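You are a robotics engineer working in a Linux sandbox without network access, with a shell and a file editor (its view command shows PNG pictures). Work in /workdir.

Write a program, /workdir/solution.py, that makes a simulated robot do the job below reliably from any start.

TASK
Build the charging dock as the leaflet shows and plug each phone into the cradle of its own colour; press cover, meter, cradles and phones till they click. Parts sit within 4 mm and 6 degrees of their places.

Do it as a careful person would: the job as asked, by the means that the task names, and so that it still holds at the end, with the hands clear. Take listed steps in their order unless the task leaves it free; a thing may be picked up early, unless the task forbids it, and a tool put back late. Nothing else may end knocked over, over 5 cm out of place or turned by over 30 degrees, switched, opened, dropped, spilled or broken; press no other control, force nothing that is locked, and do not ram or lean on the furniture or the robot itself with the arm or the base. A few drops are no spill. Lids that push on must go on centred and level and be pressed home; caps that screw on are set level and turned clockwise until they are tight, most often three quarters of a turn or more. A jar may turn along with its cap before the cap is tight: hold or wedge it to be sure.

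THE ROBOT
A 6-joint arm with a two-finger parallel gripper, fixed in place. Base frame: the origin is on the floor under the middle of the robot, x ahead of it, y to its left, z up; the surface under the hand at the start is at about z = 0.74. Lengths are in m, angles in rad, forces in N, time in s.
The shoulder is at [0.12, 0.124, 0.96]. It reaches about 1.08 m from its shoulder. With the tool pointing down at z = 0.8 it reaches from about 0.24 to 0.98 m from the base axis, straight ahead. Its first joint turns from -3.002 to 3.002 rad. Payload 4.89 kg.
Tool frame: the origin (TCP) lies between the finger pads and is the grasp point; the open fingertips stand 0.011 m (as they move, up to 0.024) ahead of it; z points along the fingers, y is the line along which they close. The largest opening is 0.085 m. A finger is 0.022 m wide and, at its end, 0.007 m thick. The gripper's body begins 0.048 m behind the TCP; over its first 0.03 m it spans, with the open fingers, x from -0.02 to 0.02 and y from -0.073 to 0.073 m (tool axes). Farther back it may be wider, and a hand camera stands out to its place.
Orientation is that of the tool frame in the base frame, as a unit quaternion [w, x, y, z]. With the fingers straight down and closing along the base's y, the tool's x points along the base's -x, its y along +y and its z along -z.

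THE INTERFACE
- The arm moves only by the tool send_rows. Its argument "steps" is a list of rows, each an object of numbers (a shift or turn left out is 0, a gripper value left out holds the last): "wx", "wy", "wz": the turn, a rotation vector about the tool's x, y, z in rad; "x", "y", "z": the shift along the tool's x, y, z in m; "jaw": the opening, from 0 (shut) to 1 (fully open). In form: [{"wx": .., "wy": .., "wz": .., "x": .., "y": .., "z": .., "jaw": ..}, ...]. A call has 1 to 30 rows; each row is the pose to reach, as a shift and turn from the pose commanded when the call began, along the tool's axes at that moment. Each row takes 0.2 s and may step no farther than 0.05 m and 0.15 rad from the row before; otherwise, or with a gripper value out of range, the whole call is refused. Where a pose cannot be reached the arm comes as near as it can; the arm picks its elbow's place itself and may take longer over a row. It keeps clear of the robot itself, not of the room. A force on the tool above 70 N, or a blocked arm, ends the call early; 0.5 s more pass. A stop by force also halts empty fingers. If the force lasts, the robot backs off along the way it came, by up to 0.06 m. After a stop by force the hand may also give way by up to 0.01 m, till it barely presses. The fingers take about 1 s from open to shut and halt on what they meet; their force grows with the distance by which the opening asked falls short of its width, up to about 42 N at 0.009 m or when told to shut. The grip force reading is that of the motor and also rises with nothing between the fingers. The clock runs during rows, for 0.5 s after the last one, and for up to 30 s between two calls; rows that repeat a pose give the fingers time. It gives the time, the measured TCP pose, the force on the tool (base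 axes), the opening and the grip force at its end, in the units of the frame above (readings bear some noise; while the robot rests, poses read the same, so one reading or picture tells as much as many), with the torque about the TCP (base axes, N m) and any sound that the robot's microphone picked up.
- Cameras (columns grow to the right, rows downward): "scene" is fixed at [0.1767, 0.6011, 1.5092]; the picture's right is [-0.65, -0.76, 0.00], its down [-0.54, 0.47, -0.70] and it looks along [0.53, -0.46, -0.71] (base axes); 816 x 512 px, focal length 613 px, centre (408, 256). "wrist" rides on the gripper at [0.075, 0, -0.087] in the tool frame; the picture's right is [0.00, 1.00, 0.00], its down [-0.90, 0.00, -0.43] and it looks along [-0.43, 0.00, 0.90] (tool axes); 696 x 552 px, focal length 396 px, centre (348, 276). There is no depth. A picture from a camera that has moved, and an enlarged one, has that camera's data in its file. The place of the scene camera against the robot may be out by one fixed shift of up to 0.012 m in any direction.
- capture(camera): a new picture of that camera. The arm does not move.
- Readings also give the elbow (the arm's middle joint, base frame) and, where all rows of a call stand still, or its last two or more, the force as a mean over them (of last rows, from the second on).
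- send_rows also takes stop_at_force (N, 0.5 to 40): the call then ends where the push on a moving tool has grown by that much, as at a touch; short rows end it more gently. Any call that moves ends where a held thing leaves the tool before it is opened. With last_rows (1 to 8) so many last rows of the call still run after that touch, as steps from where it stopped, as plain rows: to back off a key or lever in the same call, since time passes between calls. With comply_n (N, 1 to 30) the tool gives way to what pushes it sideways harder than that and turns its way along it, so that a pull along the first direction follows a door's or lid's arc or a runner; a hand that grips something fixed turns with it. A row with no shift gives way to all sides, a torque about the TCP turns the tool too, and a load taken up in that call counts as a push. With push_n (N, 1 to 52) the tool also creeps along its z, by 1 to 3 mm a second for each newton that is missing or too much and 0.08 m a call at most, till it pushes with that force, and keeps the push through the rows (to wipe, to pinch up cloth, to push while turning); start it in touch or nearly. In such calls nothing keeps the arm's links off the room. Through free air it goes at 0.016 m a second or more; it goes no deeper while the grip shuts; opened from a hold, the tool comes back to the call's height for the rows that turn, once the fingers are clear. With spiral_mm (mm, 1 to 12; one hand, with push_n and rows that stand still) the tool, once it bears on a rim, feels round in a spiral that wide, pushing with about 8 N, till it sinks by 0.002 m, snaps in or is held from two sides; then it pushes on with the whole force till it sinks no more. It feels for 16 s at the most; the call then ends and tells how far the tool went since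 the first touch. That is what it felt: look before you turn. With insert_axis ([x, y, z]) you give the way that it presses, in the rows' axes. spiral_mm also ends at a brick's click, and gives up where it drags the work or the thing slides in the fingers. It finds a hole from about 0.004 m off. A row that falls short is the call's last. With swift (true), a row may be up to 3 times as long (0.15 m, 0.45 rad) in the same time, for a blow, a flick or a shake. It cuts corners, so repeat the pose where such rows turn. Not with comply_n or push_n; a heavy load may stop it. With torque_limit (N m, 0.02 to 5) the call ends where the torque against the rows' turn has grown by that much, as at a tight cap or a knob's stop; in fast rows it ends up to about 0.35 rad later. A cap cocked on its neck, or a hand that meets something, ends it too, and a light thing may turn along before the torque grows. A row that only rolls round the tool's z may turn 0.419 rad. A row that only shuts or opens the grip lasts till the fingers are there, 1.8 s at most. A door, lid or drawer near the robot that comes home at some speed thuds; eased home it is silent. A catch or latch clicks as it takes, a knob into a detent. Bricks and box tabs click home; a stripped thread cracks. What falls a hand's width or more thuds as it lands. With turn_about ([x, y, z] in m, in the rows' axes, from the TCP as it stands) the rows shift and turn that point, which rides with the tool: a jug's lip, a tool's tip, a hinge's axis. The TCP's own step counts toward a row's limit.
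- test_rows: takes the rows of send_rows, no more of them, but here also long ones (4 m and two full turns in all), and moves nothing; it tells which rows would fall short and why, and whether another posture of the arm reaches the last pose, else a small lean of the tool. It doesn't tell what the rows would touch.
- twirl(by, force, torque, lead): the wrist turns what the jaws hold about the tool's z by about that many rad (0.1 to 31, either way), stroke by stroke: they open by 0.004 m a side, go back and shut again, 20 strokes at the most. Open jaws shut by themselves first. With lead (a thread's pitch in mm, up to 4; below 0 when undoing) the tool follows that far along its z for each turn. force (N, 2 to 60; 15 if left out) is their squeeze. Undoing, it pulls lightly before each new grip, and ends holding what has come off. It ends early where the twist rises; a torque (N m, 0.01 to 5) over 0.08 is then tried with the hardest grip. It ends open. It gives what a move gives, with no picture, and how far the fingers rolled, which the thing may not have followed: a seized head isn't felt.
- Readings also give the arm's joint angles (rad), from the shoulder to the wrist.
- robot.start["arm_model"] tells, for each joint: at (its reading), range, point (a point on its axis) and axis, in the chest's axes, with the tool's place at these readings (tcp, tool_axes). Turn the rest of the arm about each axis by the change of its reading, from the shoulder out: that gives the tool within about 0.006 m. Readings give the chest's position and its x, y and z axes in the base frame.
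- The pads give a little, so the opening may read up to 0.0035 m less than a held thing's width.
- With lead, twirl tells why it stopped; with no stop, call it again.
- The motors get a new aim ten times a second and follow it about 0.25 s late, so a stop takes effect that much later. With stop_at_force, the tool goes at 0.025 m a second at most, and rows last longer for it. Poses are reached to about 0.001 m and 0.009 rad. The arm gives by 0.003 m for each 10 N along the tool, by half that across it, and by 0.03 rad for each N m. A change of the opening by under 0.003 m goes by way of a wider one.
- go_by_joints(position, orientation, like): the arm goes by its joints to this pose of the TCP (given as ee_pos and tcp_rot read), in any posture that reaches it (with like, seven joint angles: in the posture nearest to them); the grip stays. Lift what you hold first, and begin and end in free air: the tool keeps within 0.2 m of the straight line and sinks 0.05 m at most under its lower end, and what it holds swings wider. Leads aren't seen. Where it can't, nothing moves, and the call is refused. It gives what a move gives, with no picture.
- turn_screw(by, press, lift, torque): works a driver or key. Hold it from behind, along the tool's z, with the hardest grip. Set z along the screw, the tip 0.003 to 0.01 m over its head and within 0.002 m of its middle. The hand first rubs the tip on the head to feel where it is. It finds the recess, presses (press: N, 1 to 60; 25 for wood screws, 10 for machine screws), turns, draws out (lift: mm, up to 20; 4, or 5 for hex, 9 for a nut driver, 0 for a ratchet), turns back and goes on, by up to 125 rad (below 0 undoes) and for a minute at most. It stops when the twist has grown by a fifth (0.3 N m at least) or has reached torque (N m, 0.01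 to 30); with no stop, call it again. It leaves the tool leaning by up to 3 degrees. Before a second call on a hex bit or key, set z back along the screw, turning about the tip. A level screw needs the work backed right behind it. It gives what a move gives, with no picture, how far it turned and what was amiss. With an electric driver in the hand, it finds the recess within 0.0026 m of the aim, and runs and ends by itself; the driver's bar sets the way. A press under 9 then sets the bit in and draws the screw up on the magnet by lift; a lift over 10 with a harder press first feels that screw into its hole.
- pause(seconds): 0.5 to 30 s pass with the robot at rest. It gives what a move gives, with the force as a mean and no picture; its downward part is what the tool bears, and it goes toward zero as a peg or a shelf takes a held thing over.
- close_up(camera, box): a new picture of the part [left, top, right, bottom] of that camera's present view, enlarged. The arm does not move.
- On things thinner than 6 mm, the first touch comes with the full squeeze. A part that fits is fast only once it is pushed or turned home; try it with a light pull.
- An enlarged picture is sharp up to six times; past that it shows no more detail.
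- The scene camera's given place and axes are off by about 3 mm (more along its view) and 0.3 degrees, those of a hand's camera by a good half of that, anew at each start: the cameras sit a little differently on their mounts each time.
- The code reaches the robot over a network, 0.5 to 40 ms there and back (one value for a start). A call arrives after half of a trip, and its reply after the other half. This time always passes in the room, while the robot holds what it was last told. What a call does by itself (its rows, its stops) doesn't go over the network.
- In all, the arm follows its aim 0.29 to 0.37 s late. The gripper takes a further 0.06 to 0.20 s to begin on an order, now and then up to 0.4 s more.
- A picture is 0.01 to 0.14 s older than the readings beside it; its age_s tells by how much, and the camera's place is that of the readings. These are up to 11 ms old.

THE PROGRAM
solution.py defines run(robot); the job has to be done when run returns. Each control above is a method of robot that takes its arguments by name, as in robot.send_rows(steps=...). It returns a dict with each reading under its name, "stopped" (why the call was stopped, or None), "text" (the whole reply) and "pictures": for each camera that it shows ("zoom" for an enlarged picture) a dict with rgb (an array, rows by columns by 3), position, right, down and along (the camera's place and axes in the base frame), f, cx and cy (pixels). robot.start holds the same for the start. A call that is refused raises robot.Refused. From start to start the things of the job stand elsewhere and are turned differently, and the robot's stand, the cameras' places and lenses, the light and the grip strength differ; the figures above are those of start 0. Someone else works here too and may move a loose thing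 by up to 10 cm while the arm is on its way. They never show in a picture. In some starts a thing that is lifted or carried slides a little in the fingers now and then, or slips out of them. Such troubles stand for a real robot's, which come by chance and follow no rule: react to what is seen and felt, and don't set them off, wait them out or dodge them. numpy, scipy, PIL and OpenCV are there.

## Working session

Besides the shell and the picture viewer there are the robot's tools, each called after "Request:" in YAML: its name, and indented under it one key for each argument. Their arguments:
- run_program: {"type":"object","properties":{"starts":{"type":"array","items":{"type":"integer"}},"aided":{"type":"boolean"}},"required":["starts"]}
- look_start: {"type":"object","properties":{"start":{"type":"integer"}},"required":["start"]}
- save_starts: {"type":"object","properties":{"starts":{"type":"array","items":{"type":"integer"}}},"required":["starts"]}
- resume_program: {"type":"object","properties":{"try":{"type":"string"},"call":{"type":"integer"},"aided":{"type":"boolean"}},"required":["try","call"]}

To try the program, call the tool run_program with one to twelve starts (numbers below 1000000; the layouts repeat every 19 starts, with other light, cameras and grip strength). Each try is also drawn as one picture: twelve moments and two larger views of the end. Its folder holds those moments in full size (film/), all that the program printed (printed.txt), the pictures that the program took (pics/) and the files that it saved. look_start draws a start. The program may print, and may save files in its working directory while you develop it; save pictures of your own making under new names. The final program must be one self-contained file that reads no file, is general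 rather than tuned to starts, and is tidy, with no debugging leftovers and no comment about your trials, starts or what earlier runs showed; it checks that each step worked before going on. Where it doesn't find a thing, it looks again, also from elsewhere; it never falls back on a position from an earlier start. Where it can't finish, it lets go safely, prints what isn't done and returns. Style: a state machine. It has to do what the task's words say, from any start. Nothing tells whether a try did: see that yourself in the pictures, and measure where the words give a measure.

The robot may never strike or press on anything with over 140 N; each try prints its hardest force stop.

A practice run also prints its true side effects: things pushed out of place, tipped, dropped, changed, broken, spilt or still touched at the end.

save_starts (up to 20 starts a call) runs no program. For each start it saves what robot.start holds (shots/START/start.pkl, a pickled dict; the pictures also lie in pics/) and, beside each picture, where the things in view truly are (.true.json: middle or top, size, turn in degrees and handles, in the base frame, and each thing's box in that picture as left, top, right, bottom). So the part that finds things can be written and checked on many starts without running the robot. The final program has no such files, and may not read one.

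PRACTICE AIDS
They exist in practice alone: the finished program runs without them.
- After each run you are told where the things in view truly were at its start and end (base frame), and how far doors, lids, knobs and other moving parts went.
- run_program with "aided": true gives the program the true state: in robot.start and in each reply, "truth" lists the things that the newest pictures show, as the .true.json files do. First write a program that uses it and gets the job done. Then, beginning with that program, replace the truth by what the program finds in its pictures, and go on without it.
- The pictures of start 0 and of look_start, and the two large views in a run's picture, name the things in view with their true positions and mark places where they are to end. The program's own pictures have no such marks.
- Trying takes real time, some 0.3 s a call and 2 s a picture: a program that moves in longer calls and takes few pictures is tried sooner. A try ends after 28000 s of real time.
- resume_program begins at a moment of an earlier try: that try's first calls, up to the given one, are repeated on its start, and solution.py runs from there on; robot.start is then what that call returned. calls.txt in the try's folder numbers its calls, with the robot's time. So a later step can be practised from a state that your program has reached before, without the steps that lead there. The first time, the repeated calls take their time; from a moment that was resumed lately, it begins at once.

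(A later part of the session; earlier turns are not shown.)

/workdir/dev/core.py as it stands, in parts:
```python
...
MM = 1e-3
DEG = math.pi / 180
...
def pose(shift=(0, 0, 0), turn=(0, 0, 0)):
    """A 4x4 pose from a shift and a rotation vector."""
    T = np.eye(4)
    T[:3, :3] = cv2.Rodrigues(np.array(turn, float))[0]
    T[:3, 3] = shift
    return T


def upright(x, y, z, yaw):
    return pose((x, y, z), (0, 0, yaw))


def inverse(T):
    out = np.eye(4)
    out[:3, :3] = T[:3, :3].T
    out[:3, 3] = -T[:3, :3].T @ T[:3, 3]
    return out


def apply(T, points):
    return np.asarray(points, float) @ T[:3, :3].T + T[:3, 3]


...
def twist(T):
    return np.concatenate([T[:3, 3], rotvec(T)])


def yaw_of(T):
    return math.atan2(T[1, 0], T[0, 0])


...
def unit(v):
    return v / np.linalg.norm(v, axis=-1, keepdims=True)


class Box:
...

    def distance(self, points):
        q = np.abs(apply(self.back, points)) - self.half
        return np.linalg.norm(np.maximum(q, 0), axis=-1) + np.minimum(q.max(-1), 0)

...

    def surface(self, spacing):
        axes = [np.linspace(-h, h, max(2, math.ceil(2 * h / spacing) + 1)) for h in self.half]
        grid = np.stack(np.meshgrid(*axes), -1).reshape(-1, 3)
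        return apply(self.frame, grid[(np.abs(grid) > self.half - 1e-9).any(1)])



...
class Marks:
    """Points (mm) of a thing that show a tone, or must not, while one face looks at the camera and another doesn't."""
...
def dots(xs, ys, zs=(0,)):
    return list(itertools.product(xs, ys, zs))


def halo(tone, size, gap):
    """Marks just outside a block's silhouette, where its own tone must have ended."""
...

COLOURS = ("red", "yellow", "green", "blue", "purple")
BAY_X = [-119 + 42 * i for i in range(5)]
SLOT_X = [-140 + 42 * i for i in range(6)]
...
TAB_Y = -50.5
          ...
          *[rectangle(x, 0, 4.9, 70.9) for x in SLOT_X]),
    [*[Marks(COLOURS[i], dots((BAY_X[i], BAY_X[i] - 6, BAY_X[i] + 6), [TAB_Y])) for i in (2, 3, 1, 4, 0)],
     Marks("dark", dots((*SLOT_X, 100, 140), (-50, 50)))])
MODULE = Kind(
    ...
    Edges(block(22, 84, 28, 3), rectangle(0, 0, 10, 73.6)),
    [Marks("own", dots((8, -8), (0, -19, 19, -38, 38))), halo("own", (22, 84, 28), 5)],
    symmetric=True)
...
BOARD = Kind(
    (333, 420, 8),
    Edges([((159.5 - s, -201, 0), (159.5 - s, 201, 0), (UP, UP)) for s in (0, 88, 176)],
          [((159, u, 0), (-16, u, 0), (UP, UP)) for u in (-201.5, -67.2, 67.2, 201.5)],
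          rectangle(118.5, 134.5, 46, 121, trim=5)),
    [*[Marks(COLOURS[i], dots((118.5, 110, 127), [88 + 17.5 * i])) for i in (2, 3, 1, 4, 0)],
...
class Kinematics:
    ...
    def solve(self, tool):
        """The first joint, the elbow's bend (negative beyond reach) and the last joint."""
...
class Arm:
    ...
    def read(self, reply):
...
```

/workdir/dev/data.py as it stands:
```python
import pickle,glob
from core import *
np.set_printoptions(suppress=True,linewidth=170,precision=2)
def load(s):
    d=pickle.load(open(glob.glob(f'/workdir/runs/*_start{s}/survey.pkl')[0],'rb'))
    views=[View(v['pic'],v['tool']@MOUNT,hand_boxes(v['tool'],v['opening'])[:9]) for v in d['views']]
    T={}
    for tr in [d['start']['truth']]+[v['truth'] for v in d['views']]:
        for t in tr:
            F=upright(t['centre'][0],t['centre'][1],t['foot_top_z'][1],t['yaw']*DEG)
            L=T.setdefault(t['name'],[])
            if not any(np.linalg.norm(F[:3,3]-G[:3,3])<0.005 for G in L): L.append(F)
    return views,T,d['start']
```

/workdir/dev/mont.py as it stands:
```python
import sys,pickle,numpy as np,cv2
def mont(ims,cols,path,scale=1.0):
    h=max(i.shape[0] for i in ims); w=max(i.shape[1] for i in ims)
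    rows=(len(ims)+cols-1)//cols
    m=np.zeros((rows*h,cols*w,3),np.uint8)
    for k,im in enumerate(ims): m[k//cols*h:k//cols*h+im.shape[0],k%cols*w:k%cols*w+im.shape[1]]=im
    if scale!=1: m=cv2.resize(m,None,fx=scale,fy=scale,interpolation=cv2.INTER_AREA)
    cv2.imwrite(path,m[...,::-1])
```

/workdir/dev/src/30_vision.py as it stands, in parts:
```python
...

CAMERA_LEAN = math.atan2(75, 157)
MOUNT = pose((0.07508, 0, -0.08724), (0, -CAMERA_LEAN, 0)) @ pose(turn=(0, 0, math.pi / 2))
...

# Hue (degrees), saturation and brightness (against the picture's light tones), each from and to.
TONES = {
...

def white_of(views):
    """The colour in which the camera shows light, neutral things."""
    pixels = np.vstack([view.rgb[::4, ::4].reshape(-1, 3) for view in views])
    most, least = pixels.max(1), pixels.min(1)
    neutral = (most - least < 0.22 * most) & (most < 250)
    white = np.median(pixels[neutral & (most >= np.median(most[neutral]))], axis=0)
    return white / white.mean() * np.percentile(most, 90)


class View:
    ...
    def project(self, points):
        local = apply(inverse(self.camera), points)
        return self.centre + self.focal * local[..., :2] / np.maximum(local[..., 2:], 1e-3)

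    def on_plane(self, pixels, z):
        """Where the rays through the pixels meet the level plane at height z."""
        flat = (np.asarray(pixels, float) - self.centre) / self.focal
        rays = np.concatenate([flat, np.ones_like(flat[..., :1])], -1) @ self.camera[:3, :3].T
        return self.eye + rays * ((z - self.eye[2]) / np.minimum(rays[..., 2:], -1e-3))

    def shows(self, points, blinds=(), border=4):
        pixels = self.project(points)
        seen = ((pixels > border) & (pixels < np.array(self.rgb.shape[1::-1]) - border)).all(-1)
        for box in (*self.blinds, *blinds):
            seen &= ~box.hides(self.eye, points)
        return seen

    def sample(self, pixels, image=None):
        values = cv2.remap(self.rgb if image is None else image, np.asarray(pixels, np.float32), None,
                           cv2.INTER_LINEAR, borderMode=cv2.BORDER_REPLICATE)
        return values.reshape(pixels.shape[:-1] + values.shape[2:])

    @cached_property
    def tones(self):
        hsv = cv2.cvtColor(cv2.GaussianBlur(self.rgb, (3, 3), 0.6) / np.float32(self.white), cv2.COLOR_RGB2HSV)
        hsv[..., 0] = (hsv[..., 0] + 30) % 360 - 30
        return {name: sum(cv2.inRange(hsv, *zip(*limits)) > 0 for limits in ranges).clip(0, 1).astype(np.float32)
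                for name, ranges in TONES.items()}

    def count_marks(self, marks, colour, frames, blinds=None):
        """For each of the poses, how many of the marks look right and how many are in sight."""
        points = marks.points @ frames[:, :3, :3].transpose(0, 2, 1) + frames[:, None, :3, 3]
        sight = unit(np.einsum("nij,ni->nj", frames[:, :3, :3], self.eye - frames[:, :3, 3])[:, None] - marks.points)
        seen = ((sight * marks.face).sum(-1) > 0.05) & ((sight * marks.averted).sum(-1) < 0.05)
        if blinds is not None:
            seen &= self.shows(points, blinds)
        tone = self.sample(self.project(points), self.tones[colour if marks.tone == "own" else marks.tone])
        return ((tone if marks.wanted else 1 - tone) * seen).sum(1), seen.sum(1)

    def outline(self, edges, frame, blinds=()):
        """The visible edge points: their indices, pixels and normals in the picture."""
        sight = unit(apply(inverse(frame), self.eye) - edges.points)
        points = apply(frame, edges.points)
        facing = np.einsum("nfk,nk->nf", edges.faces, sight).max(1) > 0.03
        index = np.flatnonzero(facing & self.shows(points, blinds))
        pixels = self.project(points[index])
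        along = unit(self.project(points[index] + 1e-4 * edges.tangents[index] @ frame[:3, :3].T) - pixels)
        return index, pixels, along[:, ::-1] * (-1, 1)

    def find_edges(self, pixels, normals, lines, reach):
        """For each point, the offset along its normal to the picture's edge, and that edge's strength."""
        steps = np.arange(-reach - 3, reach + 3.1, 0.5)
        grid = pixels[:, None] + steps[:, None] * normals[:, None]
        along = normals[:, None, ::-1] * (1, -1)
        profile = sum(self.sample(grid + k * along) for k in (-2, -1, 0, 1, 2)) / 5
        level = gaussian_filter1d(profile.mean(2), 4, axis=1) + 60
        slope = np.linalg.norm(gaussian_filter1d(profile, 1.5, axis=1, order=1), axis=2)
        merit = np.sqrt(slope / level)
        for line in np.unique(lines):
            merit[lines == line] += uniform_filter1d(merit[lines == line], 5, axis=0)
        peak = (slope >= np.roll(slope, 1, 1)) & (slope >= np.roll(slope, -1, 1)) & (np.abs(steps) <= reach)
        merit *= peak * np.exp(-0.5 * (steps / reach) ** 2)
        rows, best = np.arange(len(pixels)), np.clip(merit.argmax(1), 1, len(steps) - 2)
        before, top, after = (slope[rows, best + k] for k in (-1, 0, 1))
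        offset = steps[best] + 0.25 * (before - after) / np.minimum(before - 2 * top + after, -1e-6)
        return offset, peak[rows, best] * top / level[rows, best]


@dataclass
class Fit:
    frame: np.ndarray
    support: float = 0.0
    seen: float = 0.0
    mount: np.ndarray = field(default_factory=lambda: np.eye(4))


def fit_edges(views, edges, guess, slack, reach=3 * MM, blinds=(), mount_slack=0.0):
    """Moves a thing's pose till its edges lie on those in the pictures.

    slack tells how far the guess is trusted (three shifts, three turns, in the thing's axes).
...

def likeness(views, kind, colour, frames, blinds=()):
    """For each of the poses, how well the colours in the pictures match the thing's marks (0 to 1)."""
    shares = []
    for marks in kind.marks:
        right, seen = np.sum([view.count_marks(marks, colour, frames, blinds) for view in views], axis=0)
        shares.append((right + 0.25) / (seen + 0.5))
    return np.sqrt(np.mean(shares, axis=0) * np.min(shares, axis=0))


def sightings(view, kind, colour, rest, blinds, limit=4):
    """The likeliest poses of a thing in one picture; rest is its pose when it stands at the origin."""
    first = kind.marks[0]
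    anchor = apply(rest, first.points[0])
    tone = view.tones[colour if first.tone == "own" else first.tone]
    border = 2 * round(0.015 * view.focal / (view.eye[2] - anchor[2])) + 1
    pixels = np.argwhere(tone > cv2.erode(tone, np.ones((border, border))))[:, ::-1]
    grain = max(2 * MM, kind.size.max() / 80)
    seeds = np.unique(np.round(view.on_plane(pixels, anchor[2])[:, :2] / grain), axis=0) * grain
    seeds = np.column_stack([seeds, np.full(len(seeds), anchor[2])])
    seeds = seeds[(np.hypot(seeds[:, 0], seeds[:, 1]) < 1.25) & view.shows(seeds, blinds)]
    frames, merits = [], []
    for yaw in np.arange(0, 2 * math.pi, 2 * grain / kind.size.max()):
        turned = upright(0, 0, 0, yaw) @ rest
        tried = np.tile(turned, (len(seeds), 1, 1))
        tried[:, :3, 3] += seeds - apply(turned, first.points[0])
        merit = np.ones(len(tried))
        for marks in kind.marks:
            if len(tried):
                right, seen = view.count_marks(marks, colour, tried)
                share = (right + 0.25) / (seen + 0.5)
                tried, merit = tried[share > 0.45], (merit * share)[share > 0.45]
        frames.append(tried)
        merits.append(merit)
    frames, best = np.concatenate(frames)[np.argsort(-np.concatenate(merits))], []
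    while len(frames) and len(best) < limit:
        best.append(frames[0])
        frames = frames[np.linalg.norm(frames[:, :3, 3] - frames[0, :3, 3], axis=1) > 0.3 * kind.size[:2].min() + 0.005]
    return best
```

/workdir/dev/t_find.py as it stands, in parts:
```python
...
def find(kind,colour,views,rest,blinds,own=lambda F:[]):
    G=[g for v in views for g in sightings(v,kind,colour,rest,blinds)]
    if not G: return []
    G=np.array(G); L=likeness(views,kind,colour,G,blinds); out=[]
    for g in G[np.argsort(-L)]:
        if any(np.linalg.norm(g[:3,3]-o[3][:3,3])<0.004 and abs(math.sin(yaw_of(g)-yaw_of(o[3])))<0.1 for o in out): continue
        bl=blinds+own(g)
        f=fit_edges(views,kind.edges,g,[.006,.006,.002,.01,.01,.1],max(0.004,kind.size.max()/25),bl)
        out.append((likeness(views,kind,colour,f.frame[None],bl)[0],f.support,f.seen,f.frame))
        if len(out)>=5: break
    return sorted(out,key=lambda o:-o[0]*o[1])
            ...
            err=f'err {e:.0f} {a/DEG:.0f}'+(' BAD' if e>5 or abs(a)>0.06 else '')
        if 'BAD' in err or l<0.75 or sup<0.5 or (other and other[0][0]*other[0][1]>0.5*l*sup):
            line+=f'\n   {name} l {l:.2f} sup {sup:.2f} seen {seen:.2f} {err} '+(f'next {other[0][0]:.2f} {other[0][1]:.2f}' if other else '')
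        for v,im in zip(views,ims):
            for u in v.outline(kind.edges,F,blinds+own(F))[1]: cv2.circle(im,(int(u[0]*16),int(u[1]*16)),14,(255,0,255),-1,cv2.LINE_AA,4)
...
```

View /tmp/f30.png

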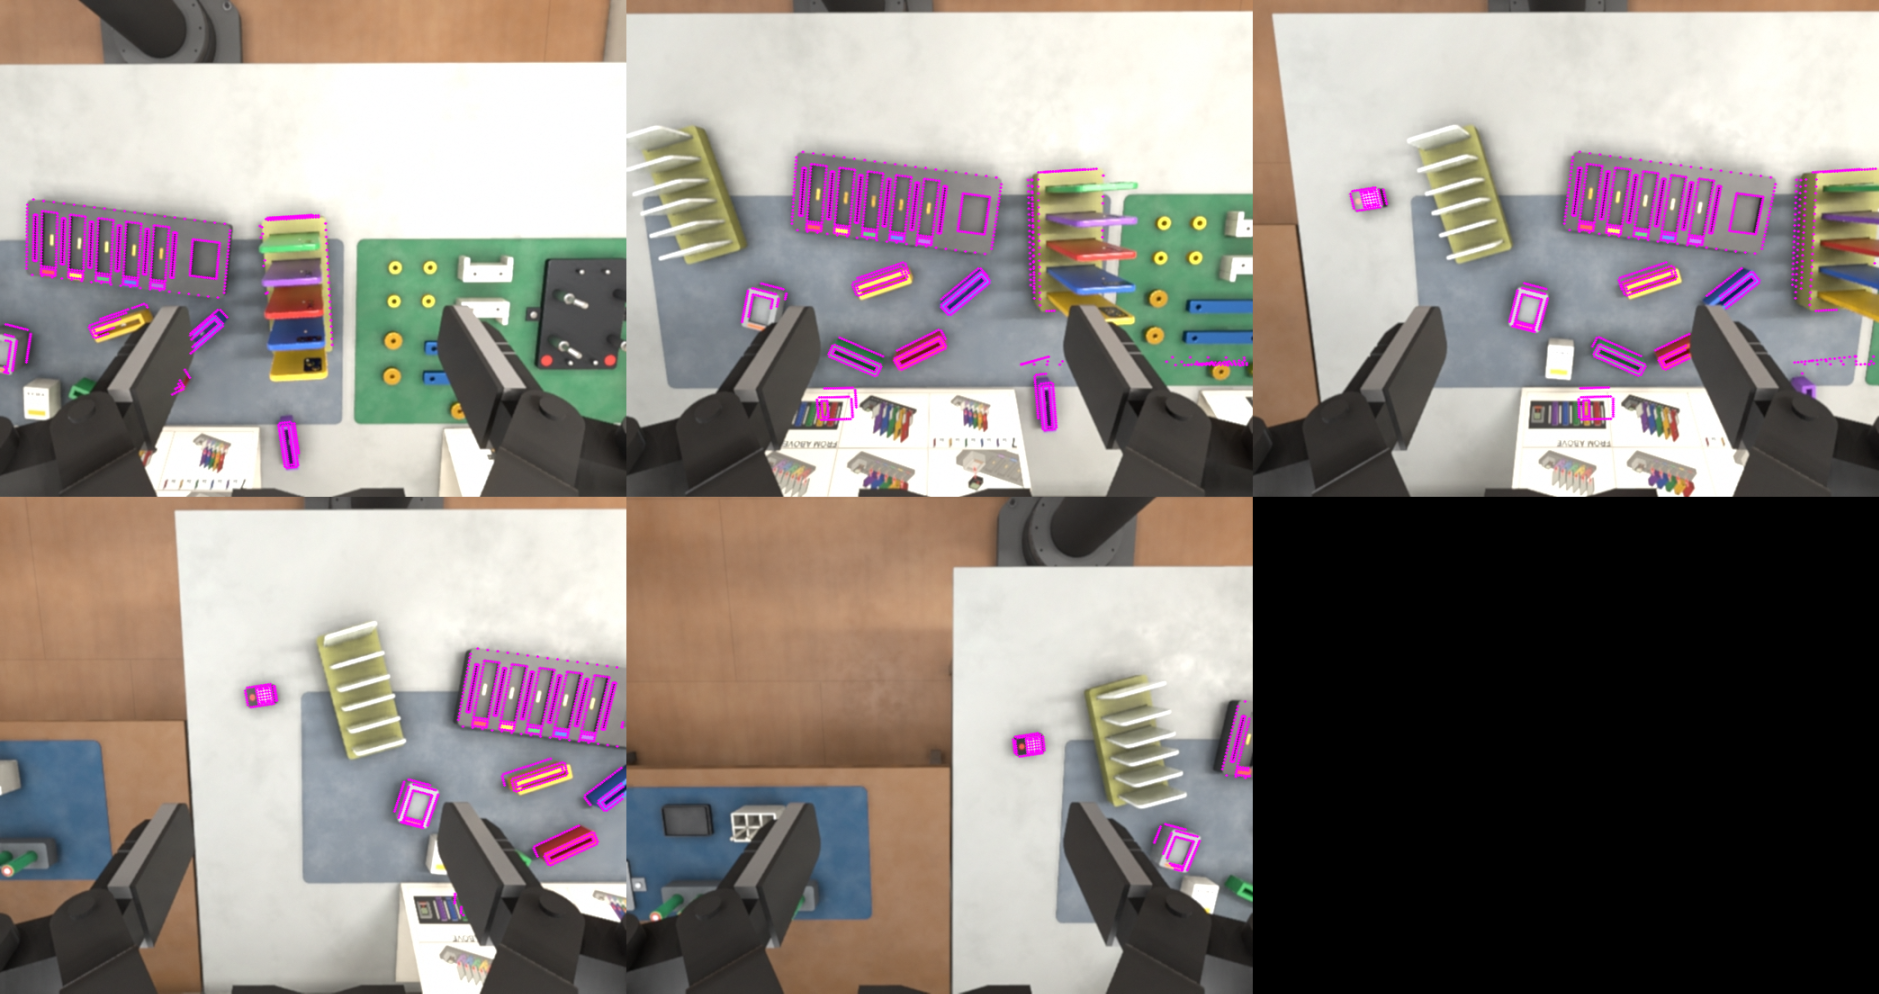

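```bash
cd /workdir/dev && python - <<'EOF'
p='/workdir/dev/src/10_geometry.py'
s=open(p).read()
a=s.index("    def distance(self, points):"); b=s.index("    def surface(self")
s=s[:a]+'''    def local(self, points):
        """The points in the box's axes, one row for each axis."""
        return self.back[:3, :3] @ np.reshape(points, (-1, 3)).T + self.back[:3, 3:]

    def distance(self, points):
        beyond = np.abs(self.local(points)) - self.half[:, None]
        return np.linalg.norm(np.maximum(beyond, 0), axis=0) + np.minimum(beyond.max(0), 0)

    def hides(self, eye, points):
        """Which of the points lie behind the box as seen from the eye."""
        start = self.local(eye)
        ray = self.local(points) - start + 1e-12
        a, b = (-self.half[:, None] - start) / ray, (self.half[:, None] - start) / ray
        enter, leave = np.minimum(a, b).max(0), np.maximum(a, b).min(0)
        return ((enter < leave) & (enter < 0.995) & (leave > 0)).reshape(points.shape[:-1])

'''+s[b:]
open(p,'w').write(s)

p='/workdir/dev/src/30_vision.py'
s=open(p).read()
a=s.index("# Hue (degrees), saturation"); b=s.index("def white_of")
s=s[:a]+'''# The hues (degrees) of the coloured tones.
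HUES = {"red": (-25, 15), "orange": (5, 42), "yellow": (33, 70), "olive": (50, 85),
        "green": (105, 170), "blue": (200, 242), "purple": (250, 305)}


'''+s[b:]
a=s.index("    @cached_property"); b=s.index("    def outline(self")
s=s[:a]+'''    @cached_property
    def tones(self):
        """Masks of the tones.  A colour counts where it is about as strong as anywhere nearby."""
        smooth = cv2.GaussianBlur(self.rgb, (3, 3), 0.6) / np.float32(self.white)
        hue, saturation, value = cv2.split(cv2.cvtColor(smooth, cv2.COLOR_RGB2HSV))
        side = 2 * round(0.010 * self.focal / (self.eye[2] - TABLE_Z)) + 1
        window = cv2.getStructuringElement(cv2.MORPH_RECT, (side, side))
        masks = {"pale": (saturation < 0.22) & (value > 0.58), "dark": (saturation < 0.35) & (value < 0.7)}
        for name, (low, high) in HUES.items():
            chroma = saturation * value * ((hue - low) % 360 < high - low)
            masks[name] = chroma > np.maximum(0.11, 0.5 * cv2.dilate(chroma, window))
            masks[name, "border"] = masks[name] & (chroma > 2 * cv2.erode(chroma, window))
        return {name: mask.astype(np.float32) for name, mask in masks.items()}

    def count_marks(self, marks, colour, frames, blinds=None):
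        """For each of the poses, how many of the marks look right and how many are in sight."""
        local = (inverse(self.camera)[:3] @ frames).astype(np.float32)
        eye = -np.einsum("nij,ni->nj", local[:, :, :3], local[:, :, 3])
        face, averted = (eye @ n.T - (marks.points * n).sum(1) for n in (marks.face, marks.averted))
        seen = (face > 0.01) & (averted < 0.01)
        if blinds is not None:
            seen &= self.shows(marks.points @ frames[:, :3, :3].transpose(0, 2, 1) + frames[:, None, :3, 3], blinds)
        x, y, depth = (local[:, k, :3] @ np.float32(marks.points.T) + local[:, k, 3:] for k in range(3))
        pixels = np.dstack([self.focal * x / depth + self.centre[0], self.focal * y / depth + self.centre[1]])
        tone = self.sample(pixels, self.tones[marks.tone or colour])
        return ((tone if marks.wanted else 1 - tone) * seen).sum(1), seen.sum(1)

'''+s[b:]
a=s.index("def sightings")
s=s[:a]+'''def sightings(view, kind, colour, rest, blinds, limit=4):
    """The likeliest poses of a thing in one picture; rest is its pose when it stands at the origin."""
    anchor, grain = kind.marks[0].points[0], max(2.5 * MM, kind.size.max() / 70)
    height = apply(rest, anchor)[2]
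    pixels = np.argwhere(view.tones[kind.marks[0].tone or colour, "border"])[:, ::-1]
    seeds = np.unique(np.round(view.on_plane(pixels, height)[:, :2] / grain), axis=0) * grain
    seeds = np.column_stack([seeds, np.full(len(seeds), height)])
    seeds = seeds[(seeds[:, 0] > 0.2) & (np.hypot(seeds[:, 0], seeds[:, 1]) < 1.25) & view.shows(seeds, blinds)]
    frames, merits = [], []
    for yaw in np.arange(0, math.pi if kind.symmetric else 2 * math.pi, 2 * grain / kind.size.max()):
        turned = upright(0, 0, 0, yaw) @ rest
        tried = np.tile(turned, (len(seeds), 1, 1))
        tried[:, :3, 3] += seeds - apply(turned, anchor)
        merit = np.ones(len(tried))
        for marks in kind.marks:
            if len(tried):
                right, seen = view.count_marks(marks, colour, tried)
                share = (right + 0.25) / (seen + 0.5)
                tried, merit = tried[share > 0.55], (merit * share)[share > 0.55]
        frames.append(tried)
        merits.append(merit)
    frames, best = np.concatenate(frames)[np.argsort(-np.concatenate(merits))], []
    while len(frames) and len(best) < limit:
        best.append(frames[0])
        frames = frames[np.linalg.norm(frames[:, :3, 3] - frames[0, :3, 3], axis=1) > kind.size[:2].min() / 3]
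    return best
'''
s=s.replace("CAMERA_LEAN = ","TABLE_Z = 0.741\nCAMERA_LEAN = ")
open(p,'w').write(s)

p='/workdir/dev/src/20_shapes.py'
s=open(p).read()
s=s.replace('Marks("own"','Marks(OWN').replace('halo("own"','halo(OWN').replace('COLOURS = ("red"','OWN = None\nCOLOURS = ("red"')
s=s.replace('''    [*[Marks(COLOURS[i], dots((BAY_X[i], BAY_X[i] - 6, BAY_X[i] + 6), [TAB_Y])) for i in (2, 3, 1, 4, 0)],
     Marks("dark", dots((*SLOT_X, 100, 140), (-50, 50)))])''','''    [Marks(COLOURS[i], dots((BAY_X[i], BAY_X[i] - 6, BAY_X[i] + 6), [TAB_Y])) for i in (4, 3, 2, 1, 0)])''')
s=s.replace("for i in (2, 3, 1, 4, 0)","for i in (4, 3, 2, 1, 0)")
open(p,'w').write(s)

p='/workdir/dev/t_find.py'
s=open(p).read()
s=s.replace("    if not G: return []","    G=[g for g in G if all(b.distance(apply(g,[[0,0,-kind.height/2]]))[0]>0 for b in blinds)]\n    if not G: return []")
s=s.replace("other[0][0]*other[0][1]>0.5*l*sup","other[0][0]*other[0][1]>0.7*l*sup")
open(p,'w').write(s)
EOF
cat src/*.py > core.py; export OMP_NUM_THREADS=1 OPENBLAS_NUM_THREADS=1; timeout 300 python -m cProfile -s tottime t_find.py 30 | head -30
```

```text
30: 
   drack l 1.00 sup 0.89 seen 0.34 err 5 -0 BAD next 0.71 0.64   (8.6s)
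         4117703 function calls (4102469 primitive calls) in 9.117 seconds

   Ordered by: internal time

   ncalls  tottime  percall  cumtime  percall filename:lineno(function)
    17915    0.844    0.000    0.844    0.000 {remap}
    11070    0.804    0.000    3.865    0.000 core.py:353(count_marks)
    74765    0.771    0.000    1.739    0.000 core.py:90(hides)
   222437    0.691    0.000    0.691    0.000 {method 'reduce' of 'numpy.ufunc' objects}
   151871    0.481    0.000    0.701    0.000 core.py:82(local)
    44280    0.450    0.000    0.450    0.000 core.py:361(<genexpr>)
    33210    0.439    0.000    0.486    0.000 core.py:357(<genexpr>)
       60    0.368    0.006    4.610    0.077 core.py:456(sightings)
     1369    0.250    0.000    1.164    0.001 core.py:376(find_edges)
    11070    0.200    0.000    0.245    0.000 _shape_base_impl.py:676(dstack)
        5    0.191    0.038    0.281    0.056 core.py:339(tones)
     1430    0.145    0.000    0.145    0.000 {method 'sort' of 'numpy.ndarray' objects}
    13210    0.138    0.000    0.138    0.000 {built-in method numpy._core._multiarray_umath.c_einsum}
     3000    0.126    0.000    1.965    0.001 core.py:327(shows)
       52    0.117    0.002    3.340    0.064 core.py:403(fit_edges)
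    22468    0.108    0.000    0.171    0.000 core.py:35(inverse)
    81553    0.105    0.000    0.105    0.000 {built-in method numpy.asarray}
     8214    0.104    0.000    0.288    0.000 core.py:381(<genexpr>)
   256958    0.102    0.000    0.102    0.000 {method 'reshape' of 'numpy.ndarray' objects}
     2200    0.101    0.000    0.101    0.000 {method 'nonzero' of 'numpy.ndarray' objects}
     2738    0.094    0.000    0.094    0.000 {built-in method scipy.ndimage._nd_image.correlate1d}
    19385    0.084    0.000    0.084    0.000 {method 'astype' of 'numpy.ndarray' objects}
    20995    0.076    0.000    0.083    0.000 core.py:42(apply)
```

```bash
cd /workdir/dev; export OMP_NUM_THREADS=1 OPENBLAS_NUM_THREADS=1; (python t_find.py $(seq 19 28) > /tmp/o1 & python t_find.py $(seq 29 37) > /tmp/o2; wait; cat /tmp/o1 /tmp/o2)
```

```text
19:    (7.4s)
20:    (9.9s)
21:    (8.9s)
22:    (10.7s)
23: 
   board l 0.59 sup 0.68 seen 0.14  next 0.58 0.47
   yellow cradle l 0.93 sup 0.85 seen 0.20 err 7 0 BAD    (8.1s)
24: 
   yellow cradle l 0.87 sup 0.87 seen 0.49 err 6 0 BAD    (9.3s)
25: 
   board l 0.80 sup 0.86 seen 0.26  next 0.70 0.78
   current meter l 0.35 sup 0.77 seen 0.50 err 2 1 next 0.34 0.37
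   red cradle l 0.98 sup 0.67 seen 0.32 err 2 6 BAD    (6.9s)
26:    (7.6s)
27:    (7.5s)
28:    (8.6s)
29:    (8.0s)
30: 
   drack l 1.00 sup 0.89 seen 0.34 err 5 -0 BAD next 0.71 0.64   (8.6s)
31: 
   board l 0.71 sup 0.79 seen 0.34     (8.5s)
32:    (10.3s)
33: 
   board l 0.59 sup 0.90 seen 0.30  next 0.28 0.50
   current meter l 0.73 sup 0.76 seen 0.67 err 2 0 next 0.70 0.36   (9.4s)
34: 
   board l 0.90 sup 0.46 seen 0.33  
   current meter l 0.64 sup 0.73 seen 0.66 err 2 0 next 0.62 0.40   (10.2s)
35:    (7.7s)
36:    (8.3s)
37: 
   board l 0.24 sup 0.75 seen 0.37  next 0.27 0.36   (8.3s)
```

```bash
cd /workdir/dev; python -c "
import cv2,numpy as np
from mont import mont
ims=[]
for s,ks in ((23,(0,1,2)),(25,(1,2,3)),(37,(1,2,3)),(34,(1,2,3))):
    im=cv2.imread(f'/tmp/f{s}.png')[...,::-1]
    h,w=im.shape[0]//2,im.shape[1]//3
    for k in ks: ims.append(im[k//3*h+150:k//3*h+h,k%3*w:k%3*w+w])
mont(ims,3,'/tmp/a.png',1)"
```

```text
(no output)
```

View /tmp/a.png

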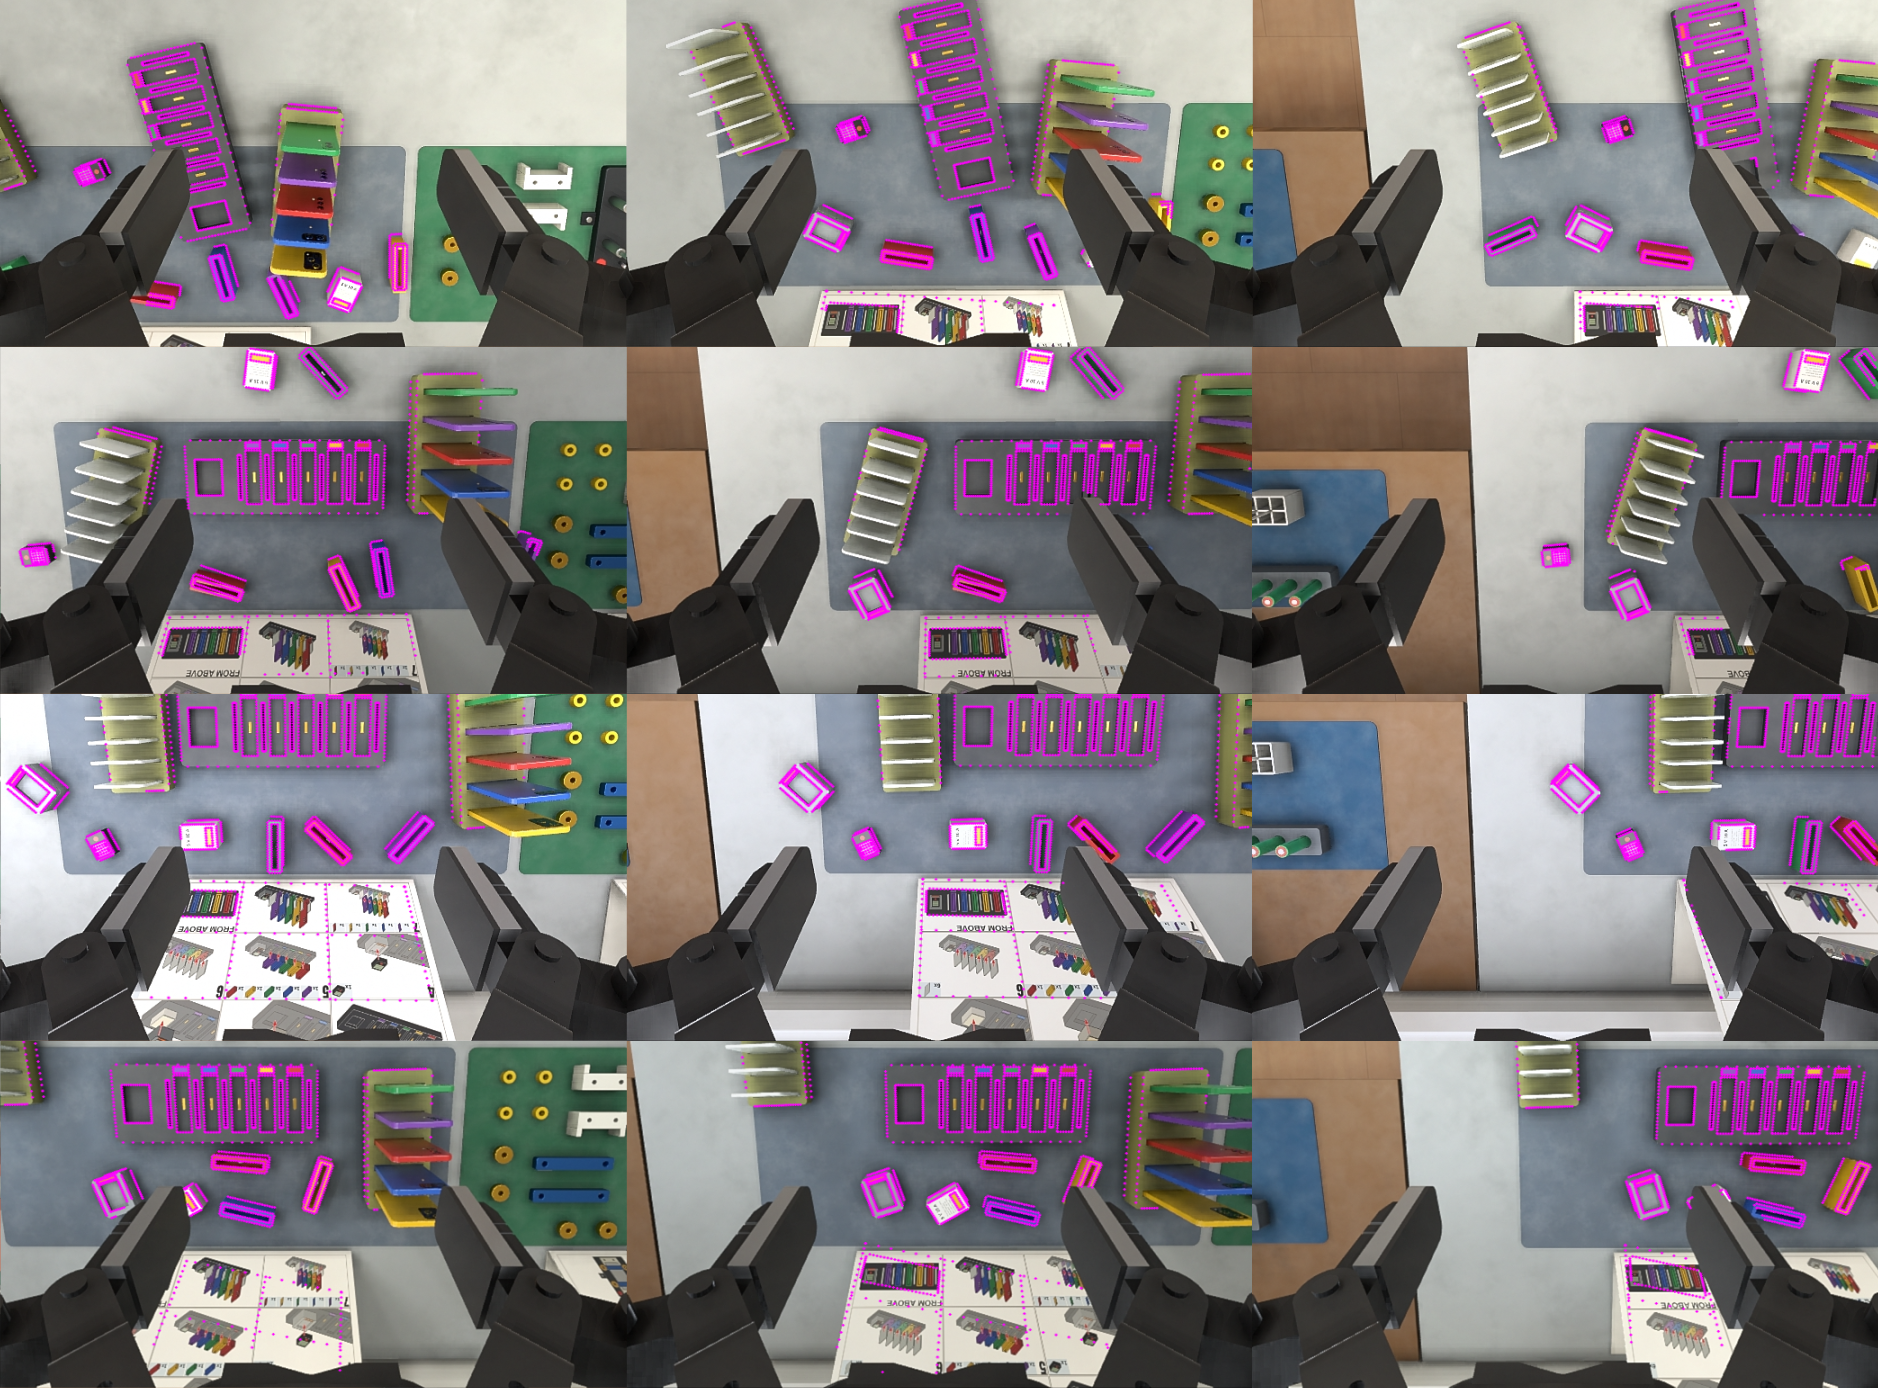

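```bash
cd /workdir/dev && python - <<'EOF'
p='/workdir/dev/src/30_vision.py'
s=open(p).read()
a=s.index("    def outline(self"); b=s.index("def likeness")
s=s[:a]+'''    def outline(self, edges, frame, blinds=()):
        """The visible edge points: their indices, pixels and normals in the picture."""
        sight = unit(apply(inverse(frame), self.eye) - edges.points)
        points = apply(frame, edges.points)
        facing = np.einsum("nfk,nk->nf", edges.faces, sight).max(1) > 0.03
        index = np.flatnonzero(facing & self.shows(points, blinds))
        pixels = self.project(points[index])
        along = unit(self.project(points[index] + 1e-4 * edges.tangents[index] @ frame[:3, :3].T) - pixels)
        return index, pixels, along[:, ::-1] * (-1, 1)

    def leverage(self, points, frame, normals):
        """Pixels by which points move along their normals per twist of the thing, then of the camera."""
        to_camera = inverse(self.camera) @ frame
        local = apply(to_camera, points)
        depthwise = -(normals * local[:, :2]).sum(1) / local[:, 2]
        pull = np.column_stack([normals, depthwise]) * self.focal / local[:, 2:]
        own = pull @ to_camera[:3, :3]
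        return np.hstack([own, np.cross(points, own), -pull, -np.cross(local, pull)])

    def contrast(self, pixels, normals, steps):
        """How strong an edge the picture has at the steps along each normal."""
        grid = pixels[:, None] + steps[:, None] * normals[:, None]
        along = normals[:, None, ::-1] * (1, -1)
        profile = sum(self.sample(grid + k * along) for k in (-2, -1, 0, 1, 2)) / 5
        level = gaussian_filter1d(profile.mean(2), 4, axis=1) + 60
        return np.linalg.norm(gaussian_filter1d(profile, 1.5, axis=1, order=1), axis=2) / level

    def find_edges(self, pixels, normals, lines, reach):
        """For each point, the offset along its normal to the picture's edge, and that edge's strength."""
        steps = np.arange(-reach - 3, reach + 3.1, 0.5)
        strength = self.contrast(pixels, normals, steps)
        merit = np.sqrt(strength)
        for line in np.unique(lines):
            merit[lines == line] += uniform_filter1d(merit[lines == line], 5, axis=0)
        peak = (strength >= np.roll(strength, 1, 1)) & (strength >= np.roll(strength, -1, 1)) & (abs(steps) <= reach)
        merit *= peak * np.exp(-0.5 * (steps / reach) ** 2)
        rows, best = np.arange(len(pixels)), np.clip(merit.argmax(1), 1, len(steps) - 2)
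        before, top, after = (strength[rows, best + k] for k in (-1, 0, 1))
        offset = steps[best] + 0.25 * (before - after) / np.minimum(before - 2 * top + after, -1e-9)
        return offset, peak[rows, best] * top


@dataclass
class Fit:
    """A thing's pose, the share of its edge points that lie on edges, and the share that is in sight."""
    frame: np.ndarray
    support: float = 0.0
    seen: float = 0.0
    mount: np.ndarray = field(default_factory=lambda: np.eye(4))


def rough_fit(views, edges, frame, slack, blinds):
    """Tries many poses within the slack and keeps the one whose edges show best."""
    spread = np.random.default_rng(0).normal(size=(4000, 6)) * np.linspace(0, 1, 4000)[:, None] ** 0.25
    for share in (1, 0.5, 0.25):
        trials = spread * slack * share
        score = np.zeros(len(trials))
        for view in views:
            index, pixels, normals = view.outline(edges, frame, blinds)
            if len(index) >= 5:
                moves = view.leverage(edges.points[index], frame, normals)[:, :6] @ trials.T
                reach = min(150, 3 * moves.std() + 3)
                strength = view.contrast(pixels, normals, np.arange(-reach, reach, 0.5))
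                merit = gaussian_filter1d(strength / (strength + 0.02), reach / 20, axis=1)
                at = np.clip(2 * (moves + reach) + 0.5, 0, merit.shape[1] - 1).astype(int)
                score += np.take_along_axis(merit, at, 1).sum(0)
        best = trials[np.argmax(score * (1 - 0.01 * ((share * spread) ** 2).sum(1)))]
        frame = frame @ pose(best[:3], best[3:])
    return frame


def fit_edges(views, edges, guess, slack, blinds=(), mount_slack=0.0):
    """Moves a thing's pose till its edges lie on those in the pictures.

    slack tells how far the guess is trusted (three shifts, three turns, in the thing's axes).
    With mount_slack the camera's seat on the hand is fitted as well and the views are corrected.
    """
    stiffness = 1 / np.concatenate([slack, np.full(6, mount_slack + 1e-9)]) ** 2
    fit = Fit(rough_fit(views, edges, guess, np.array(slack), blinds))
    for reach in np.array([1, 0.7, 0.45, 0.3, 0.2, 0, 0]) * (2 * MM + mount_slack):
        rows, misses, weights, widths = [], [], [], []
        for view in views:
            index, pixels, normals = view.outline(edges, fit.frame, blinds)
            if len(index) >= 5:
                rows.append(view.leverage(edges.points[index], fit.frame, normals))
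                width = max(2.5, reach * np.median(np.linalg.norm(rows[-1][:, :3], axis=1)))
                offset, strength = view.find_edges(pixels, normals, edges.line[index], width)
                misses.append(offset)
                weights.append(np.clip((strength - 0.004) / 0.012, 0, 1))
                widths.append(np.full(len(index), width))
        if not rows:
            return Fit(guess)
        J, miss, weight, width = np.vstack(rows), *map(np.concatenate, (misses, weights, widths))
        drift = np.concatenate([twist(inverse(guess) @ fit.frame), twist(fit.mount)])
        step = np.zeros(12)
        for softness in (1, 0.5, 0.25, 0.2):
            w = weight / (1 + ((miss - J @ step) / (softness * width)) ** 2) ** 2 / (0.5 * width) ** 2
            step = np.linalg.solve((J.T * w) @ J + np.diag(stiffness), (J.T * w) @ miss - stiffness * drift)
        fit.frame = fit.frame @ pose(step[:3], step[3:6])
        if mount_slack:
            fit.mount = fit.mount @ pose(step[6:9], step[9:])
            for view in views:
                view.camera = view.camera @ pose(step[6:9], step[9:])
        fit.support = float(np.mean(weight * (np.abs(miss - J @ step) < 1.3)))
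        fit.seen = len(miss) / len(edges.points) / len(views)
    return fit


'''+s[b:]
open(p,'w').write(s)
p='/workdir/dev/t_find.py'
s=open(p).read()
s=s.replace("[.006,.006,.002,.01,.01,.1],max(0.004,kind.size.max()/25),bl)","[.004,.004,.002,.005,.005,.07] if kind is not BOARD else [.005,.005,.005,.04,.01,.04],bl)")
s=s.replace("        for v,im in zip(views,ims):","        if l<0.8: line+=' '+str([tuple(np.sum([v.count_marks(m,colour,F[None],blinds) for v in views],0)[:,0].round(1).tolist()) for m in kind.marks])\n        if kind is BOARD: line+=f' [board {F[:3,3]*1000} yaw {yaw_of(F)/DEG:.1f} lean {math.acos(F[2,2])/DEG:.1f}]'\n        for v,im in zip(views,ims):")
open(p,'w').write(s)
EOF
cat src/*.py > core.py; export OMP_NUM_THREADS=1 OPENBLAS_NUM_THREADS=1; (python t_find.py $(seq 19 28) > /tmp/o1 & python t_find.py $(seq 29 37) > /tmp/o2; wait; cat /tmp/o1 /tmp/o2)
```

```text
19:  [board [1017.57  196.58  887.21] yaw 179.4 lean 60.2]   (10.7s)
20:  [board [961.89 175.16 884.86] yaw 178.5 lean 60.0]   (11.4s)
21:  [board [868.61 312.25 884.47] yaw -179.0 lean 59.7]   (12.9s)
22: 
   board l 0.66 sup 0.78 seen 0.13   [(0.6, 1.0), (0.9, 1.0), (1.0, 1.0), (1.0, 1.0), (1.0, 1.0), (14.0, 14.0)] [board [ 965.25 -429.93  883.43] yaw -177.9 lean 59.9]   (11.2s)
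23: 
   board l 0.48 sup 0.72 seen 0.14  next 0.14 0.56 [(1.0, 3.0), (2.1, 3.0), (0.0, 0.0), (0.0, 0.0), (3.0, 3.0), (10.0, 10.0)] [board [1082.89  239.9   884.9 ] yaw 175.3 lean 60.0]   (11.4s)
24: 
   board l 0.56 sup 0.75 seen 0.34  next 0.09 0.37 [(2.3, 6.0), (4.5, 6.0), (5.6, 6.0), (6.0, 6.0), (6.0, 6.0), (23.0, 24.0)] [board [912.96  92.93 885.06] yaw -179.2 lean 60.0]   (14.1s)
25:  [board [1015.58  199.33  887.56] yaw -178.5 lean 60.0]
   current meter l 0.35 sup 0.78 seen 0.51 err 2 1 next 0.34 0.38 [(14.8, 15.0), (4.0, 24.0), (27.0, 27.0)]   (10.3s)
26:  [board [1015.23  205.04  882.63] yaw -179.9 lean 59.7]   (12.9s)
27:  [(5.9, 9.0), (9.0, 9.0), (6.0, 6.0), (6.0, 6.0), (6.0, 6.0), (18.0, 18.0)] [board [1009.19  198.39  887.53] yaw -178.3 lean 60.0]   (11.3s)
28:  [board [882.87 144.55 884.99] yaw 178.4 lean 59.9] [(15.0, 20.0), (24.0, 32.0), (36.0, 36.0)]   (13.4s)
29:  [board [867.97 247.59 886.61] yaw -179.1 lean 59.6]   (11.1s)
30:  [board [961.41 160.58 886.9 ] yaw -179.4 lean 60.1]
   drack l 1.00 sup 0.89 seen 0.34 err 5 -0 BAD next 0.68 0.64   (12.5s)
31: 
   board l 0.71 sup 0.85 seen 0.33   [(5.1, 9.0), (5.9, 6.0), (6.0, 6.0), (6.0, 6.0), (6.0, 6.0), (26.0, 26.0)] [board [972.33 194.06 885.23] yaw 177.9 lean 60.2]   (12.0s)
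32:  [(5.6, 6.0), (6.1, 9.0), (8.2, 9.0), (6.0, 6.0), (6.0, 6.0), (25.0, 25.0)] [board [980.9  138.78 883.52] yaw 173.8 lean 59.8]   (13.8s)
33: 
   board l 0.25 sup 0.92 seen 0.30  next 0.16 0.65 [(0.2, 6.0), (5.6, 6.0), (5.9, 6.0), (6.0, 6.0), (7.0, 7.0), (23.8, 24.0)] [board [964.01 278.21 887.06] yaw -179.9 lean 59.9]
   current meter l 0.73 sup 0.77 seen 0.67 err 2 0 next 0.70 0.37 [(20.0, 20.0), (19.6, 32.0), (36.0, 36.0)]   (11.5s)
34: 
   board l 0.57 sup 0.50 seen 0.33   [(3.0, 6.0), (3.0, 6.0), (4.3, 6.0), (4.5, 6.0), (3.1, 6.0), (23.2, 24.0)] [board [940.66  84.31 879.66] yaw 173.9 lean 59.8]
   current meter l 0.64 sup 0.73 seen 0.66 err 2 -0 next 0.62 0.41 [(20.0, 20.0), (16.0, 32.0), (36.0, 36.0)]   (15.1s)
35:  [board [1017.9   147.29  885.11] yaw 179.0 lean 59.9]   (11.6s)
36:  [board [919.95 198.13 886.75] yaw -178.6 lean 59.9]   (12.9s)
37: 
   board l 0.65 sup 0.90 seen 0.37  next 0.09 0.38 [(1.4, 3.0), (5.8, 6.0), (6.0, 6.0), (6.0, 6.0), (6.0, 6.0), (24.0, 25.0)] [board [870.43 193.1  885.81] yaw 178.9 lean 59.7]
   prack l 0.99 sup 0.96 seen 0.20 err 1 0 next 0.84 0.81 [(15.0, 15.0), (16.0, 24.0), (27.0, 27.0)]   (12.5s)
```

```bash
cd /workdir; grep -h ">>" runs/*/printed.txt | sed 's/[0-9.]\+/N/g' | sort | uniq -c | sort -rn | head -20; ls -ld --time-style=full-iso runs/016* runs/017* runs/015* | awk '{print $7,$9}'; grep -h "grip " runs/00[5-9]*/printed.txt | head -20; tail -3 runs/016_start19/calls.txt
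```

```text
     16       >> ['heard: snap']
      7       >> stopped in row N: the force on the tool changed by as much as was asked; the commanded pose now lies on the row's line, as far along as the tool got ["stopped in row N: the force on the tool changed by as much as was asked; the commanded pose now lies on the row's line, as far along as the tool got"]
      7       >> ['heard: pop']
      2       >> stopped in row N: the force on the tool changed by as much as was asked; the commanded pose now lies on the row's line, as far along as the tool got ['heard: snap', "stopped in row N: the force on the tool changed by as much as was asked; the commanded pose now lies on the row's line, as far along as the tool got"]
      2       >> ['heard: snap, pop']
      1       >> stopped in row N: it sank and bears again, or is held from two sides; the commanded pose is now the measured one ['the tool went since the first touch: [-N, -N, -N]', 'heard: pop, snap', 'stopped in row N: it sank and bears again, or is held from two sides; the commanded pose is now the measured one']
      1       >> ['the tool went since the first touch: [-N, -N, -N]', 'heard: snap', 'stopped in row N: it sank and bears again, or is held from two sides; ']
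      1       >> ['taken']
      1       >> None ['out of reach, approached as far as the arm can: row N (row N: joint N at its end (N is at the shoulder); short by N m and N rad)']
      1       >> None ['heard: snap']
04:20:28.883590157 runs/015_start11
04:20:28.895590157 runs/015_start4
04:25:23.243576938 runs/016_start19
04:25:01.067577934 runs/016_start20
04:25:45.047575959 runs/016_start21
04:25:24.479576882 runs/016_start22
04:25:26.619576786 runs/016_start23
04:25:04.711577770 runs/016_start24
04:25:22.963576950 runs/016_start25
04:25:03.843577809 runs/016_start26
04:25:01.419577918 runs/016_start27
04:25:46.047575914 runs/016_start28
04:27:26.495571403 runs/017_start29
04:27:28.155571328 runs/017_start30
04:27:00.015572592 runs/017_start31
04:26:58.339572667 runs/017_start32
04:27:25.463571449 runs/017_start33
04:27:28.743571302 runs/017_start34
04:27:02.087572499 runs/017_start35
04:27:51.599570275 runs/017_start36
04:27:01.911572507 runs/017_start37
module grip 0.0399 21.8 [ 0.01 -0.09 -0.11]
cover grip 0.048 21.8 [ 0.1  -0.27 -0.29]
meter grip 0.0303 21.9 [ 0.1  -0.24  0.17]
cradle grip 0.022 22.2 [ 0.1  -0.01 -0.01]
9 9.5 s capture
10 11.7 s send_rows
11 11.7 s capture
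```

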